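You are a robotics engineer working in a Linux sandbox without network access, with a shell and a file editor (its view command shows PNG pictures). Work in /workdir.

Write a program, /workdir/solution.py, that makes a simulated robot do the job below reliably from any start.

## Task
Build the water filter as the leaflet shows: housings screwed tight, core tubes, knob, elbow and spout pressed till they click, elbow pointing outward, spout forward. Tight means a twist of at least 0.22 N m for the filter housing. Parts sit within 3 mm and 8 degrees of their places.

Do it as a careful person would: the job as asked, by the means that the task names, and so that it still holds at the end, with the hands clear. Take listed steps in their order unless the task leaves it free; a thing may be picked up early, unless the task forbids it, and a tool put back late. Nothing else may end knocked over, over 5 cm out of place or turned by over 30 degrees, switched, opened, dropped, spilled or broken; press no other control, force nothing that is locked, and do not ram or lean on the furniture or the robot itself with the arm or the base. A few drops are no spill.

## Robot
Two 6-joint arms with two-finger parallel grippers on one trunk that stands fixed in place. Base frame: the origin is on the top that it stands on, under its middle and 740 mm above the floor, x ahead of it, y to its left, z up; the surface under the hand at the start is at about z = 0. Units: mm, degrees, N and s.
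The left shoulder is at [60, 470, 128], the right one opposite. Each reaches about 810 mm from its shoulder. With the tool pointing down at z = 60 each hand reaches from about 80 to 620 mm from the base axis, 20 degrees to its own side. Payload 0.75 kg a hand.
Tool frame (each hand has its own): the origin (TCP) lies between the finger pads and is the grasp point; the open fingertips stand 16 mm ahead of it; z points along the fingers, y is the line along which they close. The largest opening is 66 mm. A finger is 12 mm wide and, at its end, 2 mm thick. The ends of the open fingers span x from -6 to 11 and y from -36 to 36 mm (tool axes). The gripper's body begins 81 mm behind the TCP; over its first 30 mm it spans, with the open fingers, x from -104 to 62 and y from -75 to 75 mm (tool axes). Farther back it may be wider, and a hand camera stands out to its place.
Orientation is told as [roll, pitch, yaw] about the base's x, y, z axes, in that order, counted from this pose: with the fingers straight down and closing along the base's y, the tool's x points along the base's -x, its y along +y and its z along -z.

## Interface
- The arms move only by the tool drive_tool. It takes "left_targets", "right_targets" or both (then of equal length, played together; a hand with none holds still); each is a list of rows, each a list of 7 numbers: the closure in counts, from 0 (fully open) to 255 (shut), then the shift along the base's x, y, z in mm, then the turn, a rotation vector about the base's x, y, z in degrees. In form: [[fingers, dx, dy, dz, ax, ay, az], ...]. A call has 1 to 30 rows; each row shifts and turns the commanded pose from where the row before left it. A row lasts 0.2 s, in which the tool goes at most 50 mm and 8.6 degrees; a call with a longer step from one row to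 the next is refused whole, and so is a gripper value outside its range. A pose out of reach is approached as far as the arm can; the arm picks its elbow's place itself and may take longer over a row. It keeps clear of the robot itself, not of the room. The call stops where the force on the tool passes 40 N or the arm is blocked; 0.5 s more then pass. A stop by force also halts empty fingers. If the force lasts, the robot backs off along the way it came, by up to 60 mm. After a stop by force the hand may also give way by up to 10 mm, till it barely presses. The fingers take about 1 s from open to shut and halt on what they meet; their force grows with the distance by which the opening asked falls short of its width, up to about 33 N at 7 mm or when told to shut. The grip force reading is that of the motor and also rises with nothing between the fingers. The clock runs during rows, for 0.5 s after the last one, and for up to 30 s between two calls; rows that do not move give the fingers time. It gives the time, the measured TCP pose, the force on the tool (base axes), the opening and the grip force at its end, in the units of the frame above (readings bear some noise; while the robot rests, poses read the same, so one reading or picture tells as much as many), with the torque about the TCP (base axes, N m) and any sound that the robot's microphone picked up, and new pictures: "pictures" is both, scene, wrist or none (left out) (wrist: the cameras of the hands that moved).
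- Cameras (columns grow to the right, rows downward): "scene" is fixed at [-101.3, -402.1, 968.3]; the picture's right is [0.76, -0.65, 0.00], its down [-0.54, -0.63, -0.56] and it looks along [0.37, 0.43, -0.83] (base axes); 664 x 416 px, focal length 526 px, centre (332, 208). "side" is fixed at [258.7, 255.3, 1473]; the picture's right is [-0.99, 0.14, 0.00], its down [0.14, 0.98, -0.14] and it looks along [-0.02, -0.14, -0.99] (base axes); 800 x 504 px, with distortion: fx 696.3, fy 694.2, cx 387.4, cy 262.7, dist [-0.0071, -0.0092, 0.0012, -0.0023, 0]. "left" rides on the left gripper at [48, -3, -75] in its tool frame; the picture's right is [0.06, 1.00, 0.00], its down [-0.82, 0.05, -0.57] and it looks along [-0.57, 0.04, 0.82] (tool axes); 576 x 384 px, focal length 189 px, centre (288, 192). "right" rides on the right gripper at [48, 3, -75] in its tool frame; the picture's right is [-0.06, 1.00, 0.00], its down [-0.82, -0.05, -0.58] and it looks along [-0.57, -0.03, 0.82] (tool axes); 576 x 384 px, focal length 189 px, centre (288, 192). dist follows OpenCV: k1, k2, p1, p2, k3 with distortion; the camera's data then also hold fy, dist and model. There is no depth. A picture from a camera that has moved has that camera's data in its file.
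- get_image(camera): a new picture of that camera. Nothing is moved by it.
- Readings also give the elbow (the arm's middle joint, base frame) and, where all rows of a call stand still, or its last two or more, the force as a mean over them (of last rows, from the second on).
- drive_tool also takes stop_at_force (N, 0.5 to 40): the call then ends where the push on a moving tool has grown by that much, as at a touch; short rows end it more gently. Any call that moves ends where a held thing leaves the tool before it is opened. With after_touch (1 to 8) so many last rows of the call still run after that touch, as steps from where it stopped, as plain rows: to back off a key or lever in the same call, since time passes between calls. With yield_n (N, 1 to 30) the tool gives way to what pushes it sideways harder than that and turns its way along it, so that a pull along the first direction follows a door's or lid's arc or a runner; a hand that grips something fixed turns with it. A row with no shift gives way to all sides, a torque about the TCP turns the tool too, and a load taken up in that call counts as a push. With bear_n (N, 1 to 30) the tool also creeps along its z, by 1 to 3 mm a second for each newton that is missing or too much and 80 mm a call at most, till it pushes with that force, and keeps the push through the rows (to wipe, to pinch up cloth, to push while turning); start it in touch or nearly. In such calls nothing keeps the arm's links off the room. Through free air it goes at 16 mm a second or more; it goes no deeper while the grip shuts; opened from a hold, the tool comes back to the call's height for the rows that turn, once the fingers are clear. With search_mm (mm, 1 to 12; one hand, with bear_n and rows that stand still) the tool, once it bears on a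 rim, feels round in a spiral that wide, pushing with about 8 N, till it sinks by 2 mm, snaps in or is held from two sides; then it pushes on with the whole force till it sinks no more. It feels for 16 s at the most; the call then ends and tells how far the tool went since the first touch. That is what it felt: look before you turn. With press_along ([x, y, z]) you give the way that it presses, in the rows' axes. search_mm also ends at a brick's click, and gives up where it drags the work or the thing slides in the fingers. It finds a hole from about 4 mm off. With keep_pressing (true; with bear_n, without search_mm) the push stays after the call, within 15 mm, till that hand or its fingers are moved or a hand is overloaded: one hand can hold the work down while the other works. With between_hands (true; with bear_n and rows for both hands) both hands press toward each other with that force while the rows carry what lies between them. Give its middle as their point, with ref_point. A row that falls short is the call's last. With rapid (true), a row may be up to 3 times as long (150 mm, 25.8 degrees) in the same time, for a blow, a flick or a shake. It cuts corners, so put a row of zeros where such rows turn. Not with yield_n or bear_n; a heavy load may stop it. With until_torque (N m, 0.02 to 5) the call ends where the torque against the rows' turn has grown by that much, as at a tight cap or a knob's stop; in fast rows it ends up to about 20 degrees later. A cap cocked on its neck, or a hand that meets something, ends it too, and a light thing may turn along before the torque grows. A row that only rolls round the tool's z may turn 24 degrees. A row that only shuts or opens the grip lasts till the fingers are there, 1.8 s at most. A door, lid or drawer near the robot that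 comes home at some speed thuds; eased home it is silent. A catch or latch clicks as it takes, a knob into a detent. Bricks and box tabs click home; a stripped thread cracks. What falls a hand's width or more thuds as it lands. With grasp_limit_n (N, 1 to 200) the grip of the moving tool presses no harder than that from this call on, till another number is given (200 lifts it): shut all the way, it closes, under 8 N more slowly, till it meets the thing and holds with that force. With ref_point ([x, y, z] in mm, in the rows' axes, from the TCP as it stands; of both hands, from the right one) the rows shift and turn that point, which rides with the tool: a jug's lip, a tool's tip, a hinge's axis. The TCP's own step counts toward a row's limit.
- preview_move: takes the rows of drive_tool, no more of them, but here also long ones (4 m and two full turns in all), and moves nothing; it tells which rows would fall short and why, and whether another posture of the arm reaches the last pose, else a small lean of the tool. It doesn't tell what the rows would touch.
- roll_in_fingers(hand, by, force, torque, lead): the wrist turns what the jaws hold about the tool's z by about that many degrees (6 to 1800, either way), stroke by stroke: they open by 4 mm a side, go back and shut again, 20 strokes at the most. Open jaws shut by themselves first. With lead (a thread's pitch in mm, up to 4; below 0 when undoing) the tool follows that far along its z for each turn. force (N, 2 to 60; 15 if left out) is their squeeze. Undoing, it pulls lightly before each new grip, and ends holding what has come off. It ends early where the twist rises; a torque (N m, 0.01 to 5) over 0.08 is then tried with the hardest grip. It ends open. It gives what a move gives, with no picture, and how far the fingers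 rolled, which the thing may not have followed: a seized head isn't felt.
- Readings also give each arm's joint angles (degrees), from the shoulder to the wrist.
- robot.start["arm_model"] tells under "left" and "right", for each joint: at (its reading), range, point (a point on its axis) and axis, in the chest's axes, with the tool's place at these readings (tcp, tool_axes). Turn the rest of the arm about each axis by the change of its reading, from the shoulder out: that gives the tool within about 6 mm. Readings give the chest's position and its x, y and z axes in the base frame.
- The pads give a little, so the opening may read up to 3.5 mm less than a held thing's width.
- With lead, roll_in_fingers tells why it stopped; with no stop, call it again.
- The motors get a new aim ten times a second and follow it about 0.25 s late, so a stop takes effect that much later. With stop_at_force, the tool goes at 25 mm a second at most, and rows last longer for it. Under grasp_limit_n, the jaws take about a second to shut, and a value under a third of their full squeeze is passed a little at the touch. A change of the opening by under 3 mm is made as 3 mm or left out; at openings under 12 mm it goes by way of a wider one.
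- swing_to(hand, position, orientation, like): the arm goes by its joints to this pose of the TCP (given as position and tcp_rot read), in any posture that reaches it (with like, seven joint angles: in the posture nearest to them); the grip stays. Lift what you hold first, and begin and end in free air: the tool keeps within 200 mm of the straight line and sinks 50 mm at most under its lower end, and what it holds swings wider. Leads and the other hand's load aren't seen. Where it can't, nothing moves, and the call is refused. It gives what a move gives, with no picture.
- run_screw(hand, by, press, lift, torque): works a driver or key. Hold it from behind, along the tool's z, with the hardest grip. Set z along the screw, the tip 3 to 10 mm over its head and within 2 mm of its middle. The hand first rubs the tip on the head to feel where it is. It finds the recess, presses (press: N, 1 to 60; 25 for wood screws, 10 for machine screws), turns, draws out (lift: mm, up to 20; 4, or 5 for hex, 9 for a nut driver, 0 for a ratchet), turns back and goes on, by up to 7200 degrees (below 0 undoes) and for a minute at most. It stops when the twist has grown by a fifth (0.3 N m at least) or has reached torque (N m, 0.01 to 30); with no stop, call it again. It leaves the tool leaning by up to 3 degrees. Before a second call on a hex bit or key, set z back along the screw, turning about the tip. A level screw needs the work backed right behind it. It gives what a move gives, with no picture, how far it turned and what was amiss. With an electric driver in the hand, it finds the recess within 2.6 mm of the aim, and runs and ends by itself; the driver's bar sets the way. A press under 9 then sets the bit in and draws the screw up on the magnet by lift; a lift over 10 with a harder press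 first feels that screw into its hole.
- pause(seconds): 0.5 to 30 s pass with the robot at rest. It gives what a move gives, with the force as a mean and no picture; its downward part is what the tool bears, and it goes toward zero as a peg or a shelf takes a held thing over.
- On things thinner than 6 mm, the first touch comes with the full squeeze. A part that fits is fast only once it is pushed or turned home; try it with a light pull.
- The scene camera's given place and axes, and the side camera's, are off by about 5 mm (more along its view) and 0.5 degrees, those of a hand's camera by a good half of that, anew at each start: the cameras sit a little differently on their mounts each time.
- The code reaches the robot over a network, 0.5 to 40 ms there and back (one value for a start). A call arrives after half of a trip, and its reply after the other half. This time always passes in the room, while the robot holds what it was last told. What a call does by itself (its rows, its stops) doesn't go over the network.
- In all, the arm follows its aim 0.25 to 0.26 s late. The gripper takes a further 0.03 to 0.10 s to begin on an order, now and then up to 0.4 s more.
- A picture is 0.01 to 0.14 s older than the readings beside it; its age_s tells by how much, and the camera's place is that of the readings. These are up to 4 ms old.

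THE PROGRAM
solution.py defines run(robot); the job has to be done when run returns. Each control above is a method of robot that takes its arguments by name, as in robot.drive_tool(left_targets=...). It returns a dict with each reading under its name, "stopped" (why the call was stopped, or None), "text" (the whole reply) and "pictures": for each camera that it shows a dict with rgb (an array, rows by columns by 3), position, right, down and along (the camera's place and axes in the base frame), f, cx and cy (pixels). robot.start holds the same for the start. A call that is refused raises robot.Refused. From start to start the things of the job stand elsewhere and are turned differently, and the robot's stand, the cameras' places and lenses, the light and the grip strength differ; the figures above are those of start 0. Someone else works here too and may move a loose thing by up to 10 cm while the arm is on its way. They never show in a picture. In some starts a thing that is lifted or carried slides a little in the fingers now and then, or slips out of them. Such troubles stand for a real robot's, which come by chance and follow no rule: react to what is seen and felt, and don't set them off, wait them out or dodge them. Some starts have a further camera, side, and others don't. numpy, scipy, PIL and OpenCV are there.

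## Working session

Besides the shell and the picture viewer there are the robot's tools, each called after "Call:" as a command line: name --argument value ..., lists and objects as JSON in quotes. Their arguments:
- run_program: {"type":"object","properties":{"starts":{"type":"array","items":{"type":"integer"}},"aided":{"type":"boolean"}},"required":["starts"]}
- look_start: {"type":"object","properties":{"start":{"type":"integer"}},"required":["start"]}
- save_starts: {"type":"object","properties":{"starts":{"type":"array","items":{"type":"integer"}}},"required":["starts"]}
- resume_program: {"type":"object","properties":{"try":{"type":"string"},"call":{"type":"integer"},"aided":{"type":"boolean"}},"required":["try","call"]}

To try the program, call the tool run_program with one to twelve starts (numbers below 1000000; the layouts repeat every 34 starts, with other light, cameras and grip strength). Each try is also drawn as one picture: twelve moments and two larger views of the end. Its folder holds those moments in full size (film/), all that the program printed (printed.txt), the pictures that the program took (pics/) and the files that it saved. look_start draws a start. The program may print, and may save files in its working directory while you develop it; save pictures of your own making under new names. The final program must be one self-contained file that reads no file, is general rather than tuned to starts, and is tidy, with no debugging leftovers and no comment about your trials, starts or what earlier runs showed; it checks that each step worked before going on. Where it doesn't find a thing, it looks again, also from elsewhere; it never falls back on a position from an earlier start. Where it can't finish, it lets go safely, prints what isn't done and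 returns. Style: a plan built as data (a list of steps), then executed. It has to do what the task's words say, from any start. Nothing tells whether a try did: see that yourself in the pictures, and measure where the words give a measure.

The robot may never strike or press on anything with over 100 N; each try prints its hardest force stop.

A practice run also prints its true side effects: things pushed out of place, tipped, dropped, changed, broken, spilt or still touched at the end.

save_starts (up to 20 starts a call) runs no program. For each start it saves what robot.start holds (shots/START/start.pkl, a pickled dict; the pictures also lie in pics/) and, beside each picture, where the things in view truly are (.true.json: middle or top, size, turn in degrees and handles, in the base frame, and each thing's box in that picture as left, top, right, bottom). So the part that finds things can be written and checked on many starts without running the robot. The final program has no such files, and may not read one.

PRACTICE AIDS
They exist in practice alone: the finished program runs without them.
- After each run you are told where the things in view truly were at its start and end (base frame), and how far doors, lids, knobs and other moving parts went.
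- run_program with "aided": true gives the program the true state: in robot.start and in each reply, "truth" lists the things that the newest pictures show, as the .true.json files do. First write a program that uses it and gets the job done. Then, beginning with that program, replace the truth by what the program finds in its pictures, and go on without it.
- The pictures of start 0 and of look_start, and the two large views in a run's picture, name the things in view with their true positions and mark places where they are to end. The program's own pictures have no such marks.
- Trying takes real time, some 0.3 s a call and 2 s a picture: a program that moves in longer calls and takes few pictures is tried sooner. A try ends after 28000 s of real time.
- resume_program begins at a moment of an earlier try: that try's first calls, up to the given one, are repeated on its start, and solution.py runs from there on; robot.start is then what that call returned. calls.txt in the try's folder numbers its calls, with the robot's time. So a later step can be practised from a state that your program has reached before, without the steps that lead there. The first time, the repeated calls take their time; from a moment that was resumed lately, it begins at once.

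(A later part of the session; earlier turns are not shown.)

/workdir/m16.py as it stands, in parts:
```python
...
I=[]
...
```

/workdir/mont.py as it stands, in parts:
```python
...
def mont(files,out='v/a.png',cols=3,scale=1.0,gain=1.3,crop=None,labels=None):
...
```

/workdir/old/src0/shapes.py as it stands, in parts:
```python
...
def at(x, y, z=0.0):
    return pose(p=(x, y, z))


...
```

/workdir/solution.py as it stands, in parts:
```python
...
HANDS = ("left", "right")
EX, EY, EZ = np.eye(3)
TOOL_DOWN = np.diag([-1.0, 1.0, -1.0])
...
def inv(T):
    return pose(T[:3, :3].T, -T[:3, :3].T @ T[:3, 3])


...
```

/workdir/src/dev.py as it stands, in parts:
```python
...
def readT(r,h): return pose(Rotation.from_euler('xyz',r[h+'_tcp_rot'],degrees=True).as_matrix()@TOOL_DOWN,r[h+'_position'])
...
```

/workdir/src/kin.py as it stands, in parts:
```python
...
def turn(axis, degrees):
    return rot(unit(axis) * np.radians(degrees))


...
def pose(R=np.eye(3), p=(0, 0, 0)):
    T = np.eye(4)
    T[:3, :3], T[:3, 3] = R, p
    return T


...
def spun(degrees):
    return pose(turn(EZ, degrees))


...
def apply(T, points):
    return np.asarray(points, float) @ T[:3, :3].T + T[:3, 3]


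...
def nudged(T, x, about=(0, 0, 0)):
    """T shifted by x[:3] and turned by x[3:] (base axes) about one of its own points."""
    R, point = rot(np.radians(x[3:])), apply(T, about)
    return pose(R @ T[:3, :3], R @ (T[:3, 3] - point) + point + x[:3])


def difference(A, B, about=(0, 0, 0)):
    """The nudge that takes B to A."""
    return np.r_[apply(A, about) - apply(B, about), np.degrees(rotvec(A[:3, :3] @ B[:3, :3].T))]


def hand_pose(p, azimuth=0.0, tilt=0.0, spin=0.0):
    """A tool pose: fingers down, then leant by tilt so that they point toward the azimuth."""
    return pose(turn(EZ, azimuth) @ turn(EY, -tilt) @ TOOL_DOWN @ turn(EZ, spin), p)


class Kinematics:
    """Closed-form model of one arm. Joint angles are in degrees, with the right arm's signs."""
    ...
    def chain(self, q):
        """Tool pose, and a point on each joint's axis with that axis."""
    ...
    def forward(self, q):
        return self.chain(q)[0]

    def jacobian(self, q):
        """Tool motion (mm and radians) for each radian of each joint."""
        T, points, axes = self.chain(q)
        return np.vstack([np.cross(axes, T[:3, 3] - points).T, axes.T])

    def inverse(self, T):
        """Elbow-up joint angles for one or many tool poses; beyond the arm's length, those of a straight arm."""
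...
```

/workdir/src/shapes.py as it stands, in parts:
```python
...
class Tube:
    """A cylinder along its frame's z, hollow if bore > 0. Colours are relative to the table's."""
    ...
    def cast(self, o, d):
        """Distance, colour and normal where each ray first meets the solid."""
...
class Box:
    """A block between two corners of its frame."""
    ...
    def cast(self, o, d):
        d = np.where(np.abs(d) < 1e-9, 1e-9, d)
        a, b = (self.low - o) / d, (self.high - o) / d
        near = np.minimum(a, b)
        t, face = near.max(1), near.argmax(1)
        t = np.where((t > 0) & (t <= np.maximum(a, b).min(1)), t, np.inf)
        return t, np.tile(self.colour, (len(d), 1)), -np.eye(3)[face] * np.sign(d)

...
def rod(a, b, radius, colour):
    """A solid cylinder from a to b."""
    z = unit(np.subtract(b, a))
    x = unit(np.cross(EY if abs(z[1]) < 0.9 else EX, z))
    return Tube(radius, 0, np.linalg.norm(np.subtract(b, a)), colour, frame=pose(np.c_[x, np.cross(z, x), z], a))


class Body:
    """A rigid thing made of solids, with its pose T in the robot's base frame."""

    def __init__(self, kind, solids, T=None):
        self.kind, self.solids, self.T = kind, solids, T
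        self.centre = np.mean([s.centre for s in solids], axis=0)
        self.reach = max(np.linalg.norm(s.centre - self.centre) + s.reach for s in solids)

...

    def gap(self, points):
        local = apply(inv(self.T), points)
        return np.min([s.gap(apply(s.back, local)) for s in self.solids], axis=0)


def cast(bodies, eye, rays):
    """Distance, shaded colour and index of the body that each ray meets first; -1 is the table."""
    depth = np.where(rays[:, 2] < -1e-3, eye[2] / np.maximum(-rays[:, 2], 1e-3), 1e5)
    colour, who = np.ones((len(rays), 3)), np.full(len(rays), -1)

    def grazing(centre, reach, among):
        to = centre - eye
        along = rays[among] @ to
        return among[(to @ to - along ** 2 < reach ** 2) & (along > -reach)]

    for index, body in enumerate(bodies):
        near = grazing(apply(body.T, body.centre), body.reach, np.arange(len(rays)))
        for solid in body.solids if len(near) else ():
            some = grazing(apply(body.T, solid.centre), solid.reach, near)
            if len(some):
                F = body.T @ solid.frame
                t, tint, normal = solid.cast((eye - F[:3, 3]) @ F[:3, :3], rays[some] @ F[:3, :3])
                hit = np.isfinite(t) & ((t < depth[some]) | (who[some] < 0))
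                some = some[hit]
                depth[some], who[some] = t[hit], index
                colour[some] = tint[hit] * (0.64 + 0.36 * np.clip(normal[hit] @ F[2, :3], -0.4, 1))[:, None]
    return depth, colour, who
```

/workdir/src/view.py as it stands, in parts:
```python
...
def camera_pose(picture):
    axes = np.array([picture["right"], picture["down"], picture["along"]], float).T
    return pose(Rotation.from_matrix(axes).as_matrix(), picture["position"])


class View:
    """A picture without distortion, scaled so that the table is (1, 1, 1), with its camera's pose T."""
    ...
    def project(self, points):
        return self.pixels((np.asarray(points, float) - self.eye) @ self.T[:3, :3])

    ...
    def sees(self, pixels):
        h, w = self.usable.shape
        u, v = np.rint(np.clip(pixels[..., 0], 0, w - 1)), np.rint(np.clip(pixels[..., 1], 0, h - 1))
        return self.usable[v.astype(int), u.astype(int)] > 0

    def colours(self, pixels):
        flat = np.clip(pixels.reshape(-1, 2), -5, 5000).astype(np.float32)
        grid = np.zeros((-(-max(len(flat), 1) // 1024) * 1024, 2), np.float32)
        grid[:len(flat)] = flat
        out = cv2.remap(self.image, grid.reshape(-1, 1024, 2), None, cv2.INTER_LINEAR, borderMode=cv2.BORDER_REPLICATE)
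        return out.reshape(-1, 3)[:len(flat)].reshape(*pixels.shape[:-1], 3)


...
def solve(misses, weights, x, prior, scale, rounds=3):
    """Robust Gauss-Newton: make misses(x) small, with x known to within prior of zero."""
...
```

View /workdir/v/b.png

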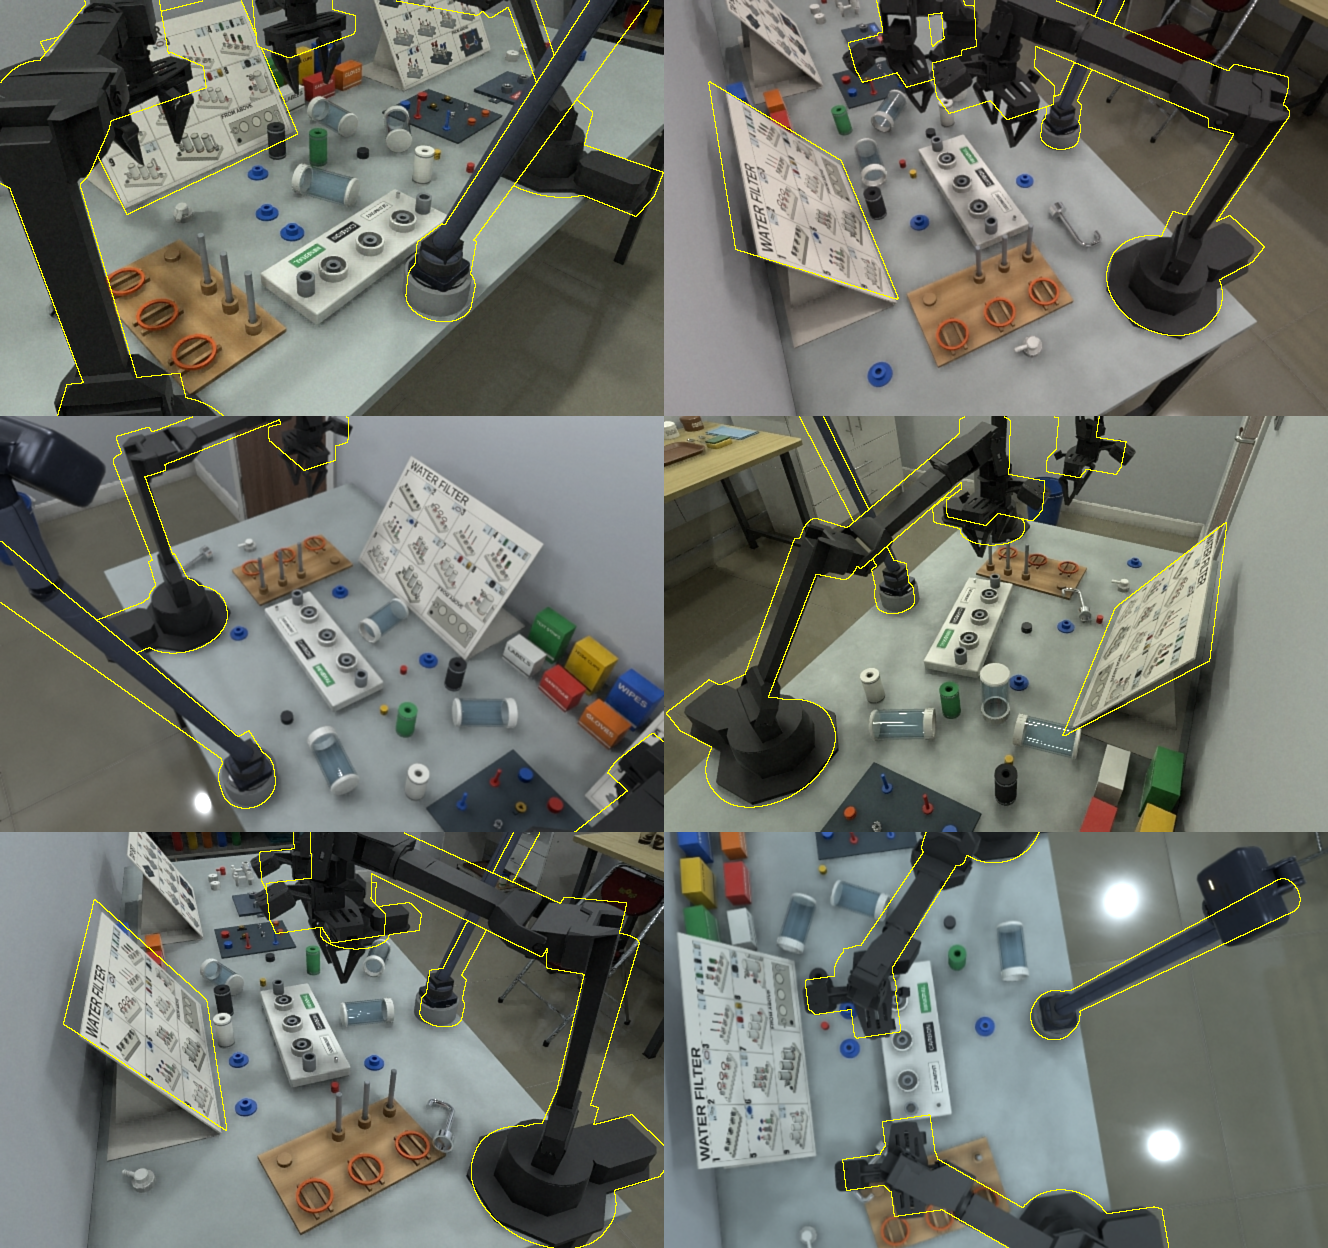

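```bash
cd /workdir; cat > m17.py <<'E'
exec(open('m16.py').read().split("I=[]")[0])
C=[]
for s in range(34):
    d=pickle.load(open(f'shots/{s}/start.pkl','rb'))
    for c in('scene','side'):
        p=d['pictures'][c];v=View(p,white=[np.percentile(p['rgb'],75)]*3)
        for h in HANDS:
            T=readT(d,h);q=apply(T,(0,0,-70));uv=v.project(q);e=apply(inv(T),v.eye)-[0,0,-70]
            if v.sees(uv+np.array([[50,50],[-50,-50]])).all(): C.append((abs(e[1])/np.linalg.norm(e),s,c,h,e,v,T))
C.sort(key=lambda c:-c[0]*400/np.linalg.norm(c[4])**.5);I=[];L=[]
for _,s,c,h,e,v,T in C[:8]:
    X,Z=np.meshgrid(np.arange(-130,130,.7),np.arange(-230,30,.7));uv=v.project(apply(T,np.stack([X,0*X,Z],-1)))
    im=(np.clip(v.colours(uv)[...,::-1]/1.3,0,1)**.6*255).astype('uint8').copy()
    for x in range(-100,101,50):
        for z in range(-200,1,50): cv2.circle(im,(int((x+130)/.7),int((z+230)/.7)),2,(0,255,255),-1)
    I.append(im);L.append(str(e.round()))
mont(I,'v/b.png',cols=4,gain=1,labels=L)
E
python3 m17.py >/dev/null
```

```text
(no output)
```

View /workdir/v/b.png

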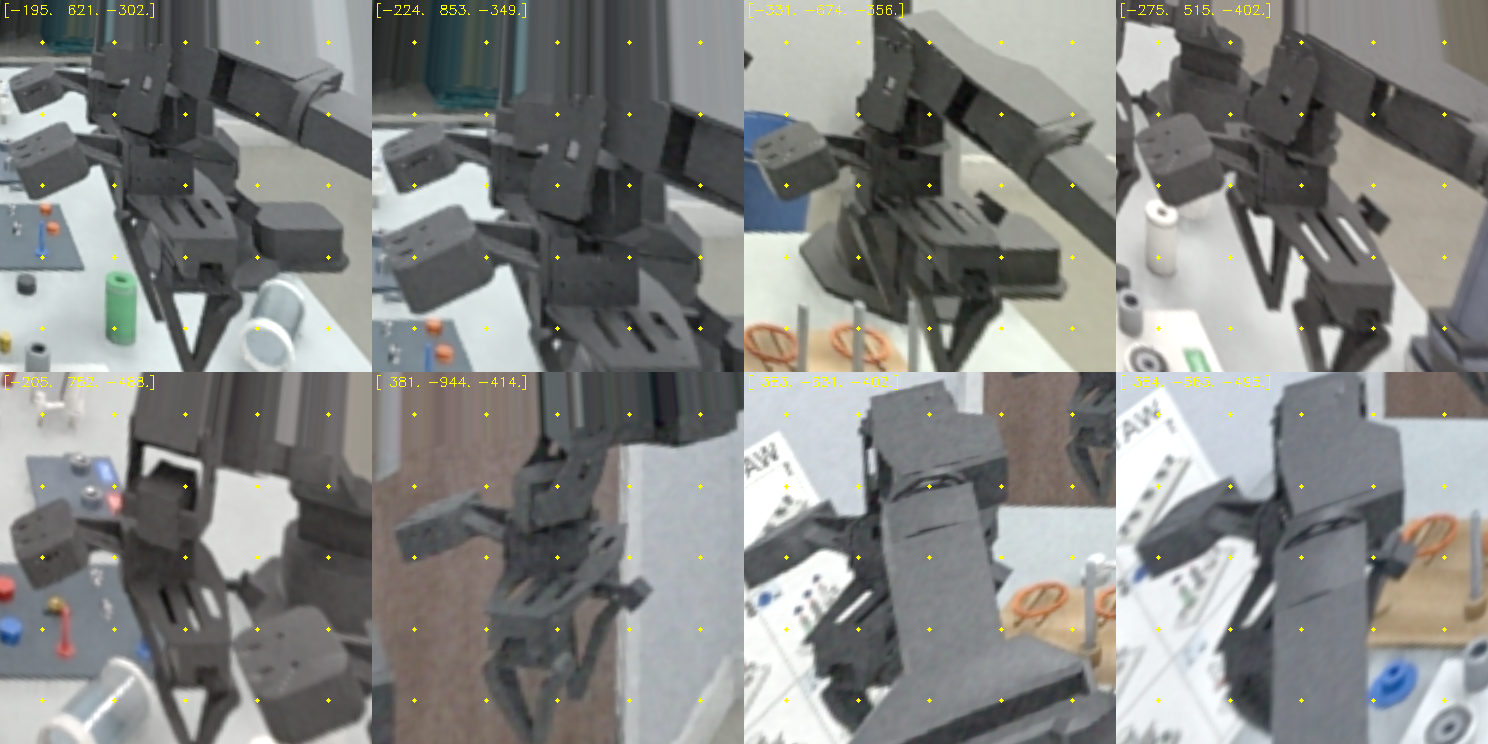

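```bash
cd /workdir; cat > src/parts.py <<'E'


# ---------------------------------------------------------------- the filter's parts

WHITE, GREY, BLACK, CHROME = (1.4, 1.35, 1.3), (0.8, 0.8, 0.85), (0.26, 0.28, 0.3), (1.1, 1.1, 1.12)
BLUE, GREEN, RED, YELLOW = (0.32, 0.55, 1.05), (0.42, 0.9, 0.55), (1.15, 0.37, 0.34), (1.2, 0.92, 0.28)
ORANGE, WOOD, GLASS = (1.3, 0.54, 0.28), (1.05, 0.8, 0.55), (0.68, 0.8, 0.88)

BASE_TOP, BOSS_TOP, PORT_TOP, PIN_TOP, TUBE_TOP = 29.0, 44.9, 58.0, 39.5, 137.0
BOSSES = {"sediment": (-85.0, 18.3), "carbon": (0.0, 18.3), "mineral": (85.0, 18.3)}
INLET, OUTLET, PIN = (-142.8, 18.3), (142.8, 18.3), (-142.6, -37.7)
RACK_TOP, RACK_PEG = 8.0, (45.0, 105.0)
RACK_RINGS = [(-42.4, y, 16.0) for y in (-95.0, 0.0, 95.0)]
RACK_TUBES = [(45.0, y, RACK_TOP) for y in (-110.0, -55.0, 0.0)]


def base_solids():
    solids = [Box((-163.6, -61.4, 3), (163.6, 61.4, BASE_TOP), WHITE)]
    for x, y in BOSSES.values():
        solids += [Tube(23.25, BASE_TOP, BOSS_TOP, WHITE, 19.45, at(x, y), inside=(0.5,) * 3, side=(1.8, 1.75, 1.7)),
                   Tube(11.1, BASE_TOP, BOSS_TOP, GREY, 5.3, at(x, y), side=(0.45,) * 3),
                   Tube(19.45, BASE_TOP, BASE_TOP + 0.2, BLACK, 0, at(x, y), edges=False)]
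    for x, y in (INLET, OUTLET):
        solids += [Tube(13.3, BASE_TOP, PORT_TOP, GREY, 8.4, at(x, y)),
                   Tube(8.4, BASE_TOP, BASE_TOP + 0.2, BLACK, 0, at(x, y), edges=False)]
    for x, colour in ((0.0, BLACK), (85.0, GREEN)):
        solids.append(Box((x - 31.8, -49.6, BASE_TOP), (x + 31.8, -27.8, BASE_TOP + 0.1), colour))
    return solids + [Tube(3, BASE_TOP, PIN_TOP, GREY, 0, at(*PIN), edges=False)]


def rack_solids():
    solids = [Box((-80.3, -139.8, 0), (80.3, 139.8, RACK_TOP), WOOD),
              Tube(12.7, RACK_TOP, 17, WOOD, 0, at(*RACK_PEG))]
    for x, y, z in RACK_RINGS:
        solids += [Box((x - 33, y + d - 3, RACK_TOP), (x + 33, y + d + 3, z), WOOD) for d in (-12, 12)]
    return solids + [Tube(11.8, RACK_TOP, 26, WOOD, 6.4, at(x, y)) for x, y, _ in RACK_TUBES]


def leaflet_solids():
    return [Box((0, -215, -4), (305, 215, 0), WHITE, pose(turn(EY, -58), (0, 0, 5))),
            Box((10, -215, 0), (170, 215, 4), WHITE, edges=False)]


def cartridge_solids(colour):
    return [Tube(18.3, 0, 70, colour, 5.8)] + [Tube(18.5, z, z + 3.5, GREY, 18.3) for z in (2.5, 64)]


def spout_solids():
    bends = [(0, 0, 18), (0, 0, 98), (4.5, 0, 109), (14, 0, 116), (36.5, 0, 117), (48.5, 0, 107), (50, 0, 96)]
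    return [Tube(16.9, 0, 18, CHROME)] + [rod(a, b, 4.7, CHROME) for a, b in zip(bends, bends[1:])]


def lying(length, radius):
    return pose(turn(EY, 90), (-length / 2, 0, radius))


def upturned(length):
    return pose(turn(EX, 180), (0, 0, length))


def spout_lying(side):
    return pose(turn(EY, 97) @ turn(EZ, 90 * side), (-55, 0, 18.5))


@dataclass
class Grip:
    """A pinch across a part's axis. Tilts are those of the fingers from that axis; depth is how far the tips overlap."""
    height: float
    width: float
    depth: float
    tilts: tuple
    cost: float = 0.0


@dataclass
class Kind:
    """A sort of part: its shape about its own z, how it may rest on a top, and how it is held."""
    name: str
    solids: list
    colour: tuple
    rests: list
    grips: list
    round: bool = True
    squeeze: float = 200.0
    grasps: object = field(default=None, repr=False)


UPRIGHT = np.eye(4)
STEEP, SLANT, ACROSS = (0, 10, 20, 30, 40, 50), (30, 45, 60, 75), (45, 60, 75, 90)

KINDS = {kind.name: kind for kind in [
    Kind("ring", [Tube(29, 0, 5, ORANGE, 23.8)], ORANGE, [UPRIGHT],
         [Grip(2.5, 58, 5, STEEP[:4]), Grip(3.5, 58, 2, STEEP[:2], 3)], squeeze=5),
    Kind("tube", [Tube(4.9, 0, 108, GREY)], GREY, [lying(108, 5)],
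         [Grip(95, 10, 14, STEEP), Grip(90, 10, 3, ACROSS, 3)]),
    *[Kind(name + " cartridge", cartridge_solids(colour), colour, [UPRIGHT, lying(70, 18.5)],
           [Grip(57, 37, 13, STEEP), Grip(50, 37, 10, ACROSS, 3)])
      for name, colour in (("white", WHITE), ("black", BLACK), ("green", GREEN))],
    Kind("disc", [Tube(21, 0, 3.6, BLUE, 5.4), Tube(11, 3.6, 16, BLUE, 5.4)], BLUE, [UPRIGHT],
         [Grip(11, 22, 5, STEEP), Grip(12, 22, 4, STEEP, 0.5)]),
    Kind("housing", [Tube(28.2, 0, 16, WHITE, 24), Tube(26.1, 16, 108, GLASS), Tube(28.2, 108, 116, WHITE)], GLASS,
         [lying(116, 28.5), UPRIGHT], [Grip(111, 57, 14, STEEP[:4]), Grip(72, 52.4, 12, SLANT + (90,), 1)]),
    *[Kind(name, [Tube(7.8, 0, 17.5, colour)], colour, [UPRIGHT, lying(18, 8)],
           [Grip(13, 16, 5, STEEP), Grip(14, 16, 3.5, STEEP, 0.5), Grip(13, 16, 3, ACROSS, 3)])
      for name, colour in (("strainer", YELLOW), ("valve", RED))],
    Kind("knob", [Tube(13.1, 0, 15.5, BLACK)], BLACK, [UPRIGHT], [Grip(10, 26, 6, STEEP), Grip(11, 26, 4.5, STEEP, 0.5)]),
    Kind("elbow", [Tube(17.4, 0, 12.5, WHITE), Tube(10.7, 12.5, 25.2, WHITE), rod((0, 0, 19.6), (33, 0, 19.6), 3.4, WHITE)],
         WHITE, [UPRIGHT], [Grip(8, 35, 5, STEEP), Grip(9, 35, 3.5, STEEP, 0.5)], round=False),
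    Kind("spout", spout_solids(), CHROME, [spout_lying(1), spout_lying(-1), UPRIGHT],
         [Grip(92, 9.5, 12, STEEP[:4]), Grip(60, 9.5, 6, ACROSS, 2)], round=False),
]}


class Part(Body):
    def __init__(self, kind, T=None):
        super().__init__(kind.name, kind.solids, T)
        self.kind, self.seated = kind, False
E
cat > src/arm.py <<'E'


# ---------------------------------------------------------------- the arms

PAD_X, FINGERTIP, FULL_OPENING = 3.0, 16.0, 66.0
STIFFNESS = np.array([90.0, 165.0, 180.0, 22.0, 55.0, 12.0])
JITTER = np.array([0.08, 0.1, 0.1, 0.12, 0.12, 0.12])
LOWEST, HIGHEST = np.array([-170, -98, 24, -110, 12, -166]), np.array([170, 66, 170, 110, 121, 166])


class Interrupted(Exception):
    """The robot ended a move early."""


def hand_spheres(opening):
    """Spheres (x, y, z, radius) in the tool frame that cover the fingers and then the hand."""
    finger = []
    for z in (15.0, 10.0, 3.0, -6.0, -18.0, -33.0, -50.0, -68.0):
        back = min(FINGERTIP - z, 66) / 66
        radius = 1.0 + 4.0 * back
        for x in np.linspace(-0.5 - 21 * back, 7.4 + 12 * back, 3):
            finger += [(x, opening / 2 + y, z, radius) for y in (radius + 5 * back ** 2, 1 + 25 * back)]
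    finger = np.array(finger)
    bar = [(x, y, -92, 23) for x in (-8, 8) for y in (-60, -40, -20, 0, 20, 40, 60)]
    rest = [(54, 0, -83, 19), (-92, 0, -120, 36), (-55, 0, -125, 22), (0, 0, -130, 42), (0, 0, -165, 42), (0, 0, -200, 45)]
    return np.vstack([finger, finger * (1, -1, 1, 1), bar, rest])


def reading(reply, hand):
    return pose(Rotation.from_euler("xyz", reply[hand + "_tcp_rot"], degrees=True).as_matrix() @ TOOL_DOWN,
                reply[hand + "_position"])


class Arm:
    """Moves one soft arm to true poses: it allows for the joints' offsets, sag and friction, and learns the latter."""

    def __init__(self, robot, hand):
        self.robot, self.hand, self.reply = robot, hand, robot.start
        self.kin = Kinematics(robot.start, hand)
        self.side = np.sign(self.kin.shoulder[1])
        self.offset, self.learnt = np.zeros(6), {1: np.zeros(6), -1: np.zeros(6)}
        self.aim = reading(robot.start, hand)
        self.mount = inv(self.aim) @ camera_pose(robot.start["pictures"][hand])
        self.closure, self.heard = 0.0, ""
        self.part, self.carried = None, None

    @property
    def q(self):
        return self.kin.inverse(reading(self.reply, self.hand)) + self.offset

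    @property
    def T(self):
        return self.kin.forward(self.q)

    @property
    def width(self):
        return self.reply[self.hand + "_width"]

    def allows(self, q):
        return np.all((q - self.offset > LOWEST) & (q - self.offset < HIGHEST), axis=-1)

    def body(self):
        """The moving links, as they stand."""
        q = self.q
        T, points, _ = self.kin.chain(q)
        knee = self.kin.shoulder + turn(EZ, q[0]) @ turn(EY, q[1]) @ EZ * 300
        solids = [rod(points[0], knee, 25, BLACK), rod(knee, points[2], 42, BLACK), rod(points[2], points[3], 34, BLACK),
                  Tube(44, -235, -111, BLACK, 0, T), Box((-30, -80, -111), (64, 80, -50), BLACK, T),
                  Box((-125, -28, -150), (-30, 28, -88), BLACK, T), Box((-14, -50, -50), (18, 50, 18), BLACK, T)]
        return Body(self.hand + " arm", solids, np.eye(4))

    def lag(self, q, way):
        """How far each joint's command has to lead to move it that way (+1 or -1), or to hold it (0)."""
        lever = self.kin.upper * np.sin(np.radians(q[1] + self.kin.crank)) + self.kin.fore * np.sin(np.radians(q[1] + q[2]))
        up = np.array([0.11, 0.6 - 0.0018 * lever, 0.1, 0.21, 0.17, 0.18]) + self.learnt[1]
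        down = np.array([-0.11, -0.45 - 0.0041 * lever, -0.75, -0.21, -0.3, -0.18]) + self.learnt[-1]
        return (up + down) / 2 + way * (up - down) / 2

    def learn(self, way, before):
        """Correct the friction bands from where a free move came to rest."""
        q = self.q
        lag = self.kin.inverse(self.aim) + self.offset - q
        moved = way * (q - before) > 0.15
        beyond = np.maximum(lag - self.lag(q, 1), 0) + np.minimum(lag - self.lag(q, -1), 0)
        error = np.clip(np.where(moved, lag - self.lag(q, way), beyond), -1.5, 1.5)
        gain = np.where(np.abs(error) > 0.4, 0.7, 0.35)
        for edge in (1, -1):
            self.learnt[edge] += error * gain * np.where(np.where(moved, way, np.sign(beyond)) == edge, 1.0, 0.4)

    def note(self, reply):
        self.reply = reply
        self.heard += " " + str(reply.get("sound", "")) + " ".join(l for l in reply["text"].split("\n") if "click" in l)
        if "commanded pose is now the measured one" in reply["text"]:
            self.aim = reading(reply, self.hand)
        return reply

    def play(self, commands, picture=False, still=0, **options):
        """Send joint commands as rows, and then some rows that stand still."""
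        rows, aim = [], self.aim
        for q in commands:
            T = self.kin.forward(q - self.offset)
            step, aim = difference(T, aim), T
            count = int(max(np.linalg.norm(step[:3]) / 48, np.linalg.norm(step[3:]) / 8.4)) + 1
            rows += [[self.closure, *(step / count).tolist()]] * count
        rows += [[self.closure] + [0.0] * 6] * still
        for first in range(0, len(rows), 30):
            some = rows[first:first + 30]
            shown = "wrist" if picture and first + 30 >= len(rows) else "none"
            for row in some:
                self.aim = nudged(self.aim, np.array(row[1:]))
            reply = self.note(self.robot.drive_tool(**{self.hand + "_targets": some}, pictures=shown, **options))
            if reply["stopped"] or "out of reach" in reply["text"]:
                trace("interrupted", self.hand, reply["stopped"], reply["text"])  # dbg
                raise Interrupted(reply["stopped"] or "out of reach")

    def swing(self, T):
        """Go by the joints to a pose as it is read, which also makes the commanded pose known."""
        angles = Rotation.from_matrix(T[:3, :3] @ TOOL_DOWN).as_euler("xyz", degrees=True)
        self.aim = T
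        self.note(self.robot.swing_to(hand=self.hand, position=T[:3, 3].tolist(), orientation=angles.tolist()))

    def follow(self, path, picture=False, free=True, **options):
        """Pass through joint poses, taking up each joint's friction before it has to move or turn back."""
        commands, last, way, turned_at = [], self.q, np.zeros(6), self.q
        for index, q in enumerate(path):
            change = q - last
            ahead = path[min(index + 2, len(path) - 1)] - last
            new = np.where(np.abs(change) > 0.08, np.sign(change), np.where(np.abs(ahead) > 0.12, np.sign(ahead), way))
            if index == 0 or new[1] != way[1]:
                commands.append(last + self.lag(last, new))
            turned_at = np.where(new != way, last, turned_at)
            commands.append(q + self.lag(q, new))
            last, way = q, new
        self.play(commands, picture, still=int(picture), **options)
        if free:
            self.learn(way, turned_at)

    def line(self, goal, step=20.0):
        """Joint poses along the straight way to a tool pose."""
        T = self.T
        change = difference(goal, T)
        count = int(max(np.linalg.norm(change[:3]) / step, np.linalg.norm(change[3:]) / 7)) + 1
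        return [self.kin.inverse(nudged(T, change * k / count)) for k in range(1, count + 1)]

    def nudge(self, goal, point, tolerance, free=True):
        """One small step toward a tool pose, with the joints that bring a point of the tool there most surely."""
        q, T = self.q, self.T
        J = np.radians(self.kin.jacobian(q))
        J = np.vstack([J[:3] + np.cross(J[3:].T, T[:3, :3] @ point).T, np.degrees(J[3:])]) / tolerance[:, None]
        wanted, options = difference(goal, T, point) / tolerance, []
        for chosen in itertools.product((0, 1), repeat=6):
            A = J * chosen
            change = np.linalg.solve(A.T @ A + 0.05 * np.eye(6), A.T @ wanted)
            options.append((np.sum((A @ change - wanted) ** 2) + 0.6 * np.sum((A * JITTER) ** 2) + 1e3 * (not any(chosen)), change))
        change = min(options, key=lambda option: option[0])[1]
        way = np.sign(change) * (np.abs(change) > 1e-6)
        self.play([q + self.lag(q, way), q + change + self.lag(q, way)])
        if free:
            self.learn(way, q)

    def settle(self, goal, point=(0, 0, 0), across=0.6, height=1.5, lean=0.8, tries=5):
        """Nudge until a point of the tool is where the goal has it. Returns the distance that is left sideways."""
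        tolerance = np.array([across, across, height, lean, lean, 2 * lean])
        for attempt in range(tries + 1):
            error = difference(goal, self.T, point)
            trace("settle", attempt, error)  # dbg
            scaled = error / tolerance / (1 + 0.15 * attempt)
            if attempt == tries or max(np.hypot(*scaled[:2]), np.abs(scaled[2:]).max()) < 1:
                return np.hypot(*error[:2])
            self.nudge(goal, point, tolerance)

    def push(self, goal, force, point=(0, 0, 0), rows=4):
        """Lean toward a tool pose and beyond it, so that a point of the tool would press there with a force (N, base axes)."""
        start, q = self.q, self.kin.inverse(goal)
        torque = self.kin.jacobian(q).T @ np.r_[force, np.cross(goal[:3, :3] @ point, force)] / 1000
        change = q + np.degrees(torque / STIFFNESS) - start
        lead = self.lag(q, np.clip(change / 0.3, -1, 1))
        now = self.kin.inverse(self.aim) + self.offset - lead - start
        done = np.clip(now @ change / max(change @ change, 1e-6), 0, 1)
        self.play([start + lead + change * share for share in np.linspace(done, 1, rows + 1)], still=1)

    def relax(self):
        """Let the arm rest where it is, pressing on nothing."""
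        self.play([self.q + self.lag(self.q, 0)])

    def open_to(self, opening):
        """Set the opening for the rows to come."""
        self.closure = float(np.clip(255 * (1 - opening / FULL_OPENING), 0, 255))

    def fingers(self, opening, squeeze=200.0, picture=False):
        self.open_to(opening)
        self.play([], picture, still=2, grasp_limit_n=squeeze)
E
cat > src/plan.py <<'E'


# ---------------------------------------------------------------- choosing grasps and ways

TURNS = np.array([spun(a) for a in range(0, 360, 15)])
FAR = 25.0


def robot_fixtures(arms):
    """The parts of the robot that stand on the table: its mast and the arms' feet."""
    mast = [Tube(50, 0, 36, GREY), Tube(42, 36, 110, BLACK), rod((0, 0, 90), (-180, 0, 640), 26, BLACK)]
    feet = [Tube(108, 0, 16, BLACK), Tube(60, 16, 160, BLACK), Box((-200, -48, 0), (0, 48, 58), BLACK)]
    return [Body("mast", mast, np.eye(4))] + [Body("foot", feet, at(*arm.kin.shoulder[:2])) for arm in arms]


def clearances(bodies, poses, spheres):
    """For each pose of a set of spheres, their least distance (up to FAR) from the table and from each body."""
    points = spheres[:, :3] @ poses[:, :3, :3].transpose(0, 2, 1) + poses[:, None, :3, 3]
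    flat, radii = points.reshape(-1, 3), np.tile(spheres[:, 3], len(poses))
    least = [np.minimum((points[..., 2] - spheres[:, 3]).min(1), FAR)]
    for body in bodies:
        away = flat - apply(body.T, body.centre)
        near = np.flatnonzero(np.einsum("ij,ij->i", away, away) < (body.reach + radii + FAR) ** 2)
        if len(near):
            gaps = np.full(len(flat), FAR)
            gaps[near] = np.minimum(body.gap(flat[near], FAR + radii[near]) - radii[near], FAR)
            least.append(gaps.reshape(len(poses), -1).min(1))
    return np.array(least).T


def self_clearance(arm, poses, q):
    """How far the hand stays from its own forearm and upper arm."""
    spheres = hand_spheres(FULL_OPENING)[-20:-3]
    points = spheres[:, :3] @ poses[:, :3, :3].transpose(0, 2, 1) + poses[:, None, :3, 3]
    yaw, lean = np.radians(q[:, 0]), np.radians(q[:, 1] + arm.kin.crank)
    elbow = arm.kin.shoulder + arm.kin.upper * np.c_[np.sin(lean) * np.cos(yaw), np.sin(lean) * np.sin(yaw), np.cos(lean)]
    wrist = poses[:, :3, 3] - poses[:, :3, 2] * arm.kin.hand
    least = np.full(len(poses), np.inf)
    for a, b in ((elbow, 0.2 * elbow + 0.8 * wrist), (arm.kin.shoulder + 0 * elbow, elbow)):
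        along, to = (b - a)[:, None], points - a[:, None]
        share = np.clip(np.sum(to * along, -1) / np.sum(along * along, -1), 0, 1)
        least = np.minimum(least, (np.linalg.norm(to - share[..., None] * along, axis=-1) - spheres[:, 3] - 30).min(1))
    return least


class Grasps:
    """All ways to hold a kind of part: tool poses in its frame, by class (grip and tilt) and by turn about its axis."""

    def __init__(self, kind):
        self.classes = [(grip, sign * tilt) for grip in kind.grips for tilt in grip.tilts for sign in (1, -1) if tilt or sign > 0]
        self.tools = np.array([TURNS @ hand_pose((0, 0, grip.height), 0, tilt) @ at(-PAD_X, 0, grip.depth - FINGERTIP)
                               for grip, tilt in self.classes])
        itself = Body(kind.name, kind.solids, at(0, 0, 1000))
        self.cost = np.array([grip.cost + np.where(clearances([itself], itself.T @ tools, hand_spheres(grip.width + 2)).min(1) > 0.4, 0, np.inf)
                              for (grip, _), tools in zip(self.classes, self.tools)])


def approach_opening(grip):
    return min(grip.width + 16, FULL_OPENING)


def release_opening(grip):
    return min(grip.width + 10, FULL_OPENING)


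def pose_costs(arm, tools, opening, rise, bodies):
    """What it costs an arm to stand at each tool pose and that much above it; infinite where it can't."""
    raised = at(0, 0, rise) @ tools
    q, above = arm.kin.inverse(tools), arm.kin.inverse(raised)
    tilt = np.degrees(np.arccos(np.clip(-tools[:, 2, 2], -1, 1)))
    good = np.flatnonzero(arm.allows(q) & arm.allows(above) & (tilt < 96) & (np.abs(tools[:, 2, 1]) < 0.13))
    cost = np.full(len(tools), np.inf)
    if len(good):
        q, above, tilt = q[good], above[good], tilt[good]
        gaps = clearances(bodies, tools[good], hand_spheres(opening))
        own = np.minimum(self_clearance(arm, tools[good], q), self_clearance(arm, raised[good], above))
        price = (tilt / 35) ** 2 + np.sum(2 * np.clip(1 - gaps[:, 1:] / 10, 0, 1) ** 2, axis=1)
        price += (np.maximum(45 - above[:, 2], 0) / 16) ** 2 + (np.maximum(30 - q[:, 4], 0) / 12) ** 2
        price += (q[:, 3] / 70) ** 2 + 0.3 * (q[:, 5] / 120) ** 2 + 2 * np.clip(1 - own / 20, 0, 1) ** 2
        cost[good] = np.where((gaps.min(1) > 0.8) & (own > 3), price, np.inf)
    return cost


def grasp_costs(arm, kind, T, opening, rise, bodies):
    """The cost of each of a kind's grasps, with the part at T."""
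    grasps, costs = kind.grasps, np.full(kind.grasps.cost.shape, np.inf)
    for grip in kind.grips:
        rows = [k for k, (other, _) in enumerate(grasps.classes) if other is grip]
        usable = np.isfinite(grasps.cost[rows])
        some = np.full(usable.shape, np.inf)
        some[usable] = pose_costs(arm, T @ grasps.tools[rows][usable], opening(grip), rise, bodies)
        costs[rows] = some
    return costs


def best_transfer(kind, take, leave, any_turn):
    """Cost, class and turn of the cheapest grasp that serves both for taking a part and for leaving it."""
    total = take + kind.grasps.cost + (leave.min(1, keepdims=True) if any_turn else leave)
    index = np.unravel_index(total.argmin(), total.shape)
    return total[index], index


def part_spheres(part):
    """Spheres that cover a part, in its own frame."""
    spheres = []
    for solid in part.solids:
        size = min(solid.radius, 9.0)
        for z in np.linspace(solid.z0, solid.z1, int((solid.z1 - solid.z0) / 14) + 2):
            ring = TURNS[::3, :3, 0] * (solid.radius - 0.5 * size) + z * EZ if solid.radius > 9 else [z * EZ]
            spheres += [(*p, 0.7 * size) for p in apply(solid.frame, ring)]
    return np.array(spheres)


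def lifted(arm, q, level):
    """The joint pose with the tool raised to a level, and drawn in if the arm is too short for that."""
    T = arm.kin.forward(q)
    T[2, 3] = max(T[2, 3], level)
    inward = -turn(EZ, q[0]) @ EX
    for shift in sorted(range(-200, 300, 10), key=abs):
        up = arm.kin.inverse(at(*(inward * shift)) @ T)
        if arm.allows(up):
            return up
    return q


def between(arm, a, b, step=38.0):
    """Joint poses from a to b, at most a row apart."""
    shares = np.linspace(0, 1, 9)
    poses = [arm.kin.forward(a + (b - a) * s) for s in shares]
    steps = np.array([difference(B, A) for A, B in zip(poses, poses[1:])])
    count = int(8 * max(np.linalg.norm(steps[:, :3], axis=1).max() / step, np.linalg.norm(steps[:, 3:], axis=1).max() / 7.6)) + 1
    return [a + (b - a) * k / count for k in range(1, count + 1)]


def route(arm, goal, bodies, margin=20.0):
    """A way to a tool pose: up as far as is needed, across, and down."""
    start, end = arm.q, arm.kin.inverse(goal)
    spheres = hand_spheres(max(arm.width, FULL_OPENING * (1 - arm.closure / 255)))
    if arm.part:
        held = part_spheres(arm.part)
        spheres = np.vstack([spheres, np.c_[apply(arm.carried, held[:, :3]), held[:, 3]]])
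    options = []
    for level in np.arange(min(arm.T[2, 3], goal[2, 3]), 420, 20):
        a, b = lifted(arm, start, level), lifted(arm, end, level)
        across = np.array([a] + between(arm, a, b, 18))
        poses = np.array([arm.kin.forward(q) for q in across])
        gap = min(clearances(bodies, poses, spheres).min(), self_clearance(arm, poses, across).min() + margin)
        options.append((min(gap, margin) - 1e-3 * level, a, b))
        if gap >= margin:
            break
    gap, a, b = max(options, key=lambda option: option[0])
    trace("route", round(gap, 1), len(options))  # dbg
    legs = [(start, a, 30), (a, b, 38), (b, end, 25)]
    return [q for p, r, step in legs if np.abs(p - r).max() > 1e-6 for q in between(arm, p, r, step)] or [end]
E
python3 - <<'E'
s=open('/workdir/src/shapes.py').read()
a=s.index("    def gap(self, points):");b=s.index("def cast(bodies")
s=s[:a]+'''    def gap(self, points, within=1e4):
        """Distance of points from the body; it is exact only where it is less than within."""
        local, least = apply(inv(self.T), points), np.full(len(points), 1e4)
        for solid in self.solids:
            away = local - solid.centre
            near = np.flatnonzero(np.einsum("ij,ij->i", away, away) < (solid.reach + within) ** 2)
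            if len(near):
                least[near] = np.minimum(least[near], solid.gap(apply(solid.back, local[near])))
        return least


'''+s[b:]
s=s.replace("def __init__(self, kind, solids, T=None):\n        self.kind, self.solids, self.T = kind, solids, T","def __init__(self, name, solids, T=None):\n        self.name, self.solids, self.T = name, solids, T")
open('/workdir/src/shapes.py','w').write(s)
E
```

```text
(no output)
```

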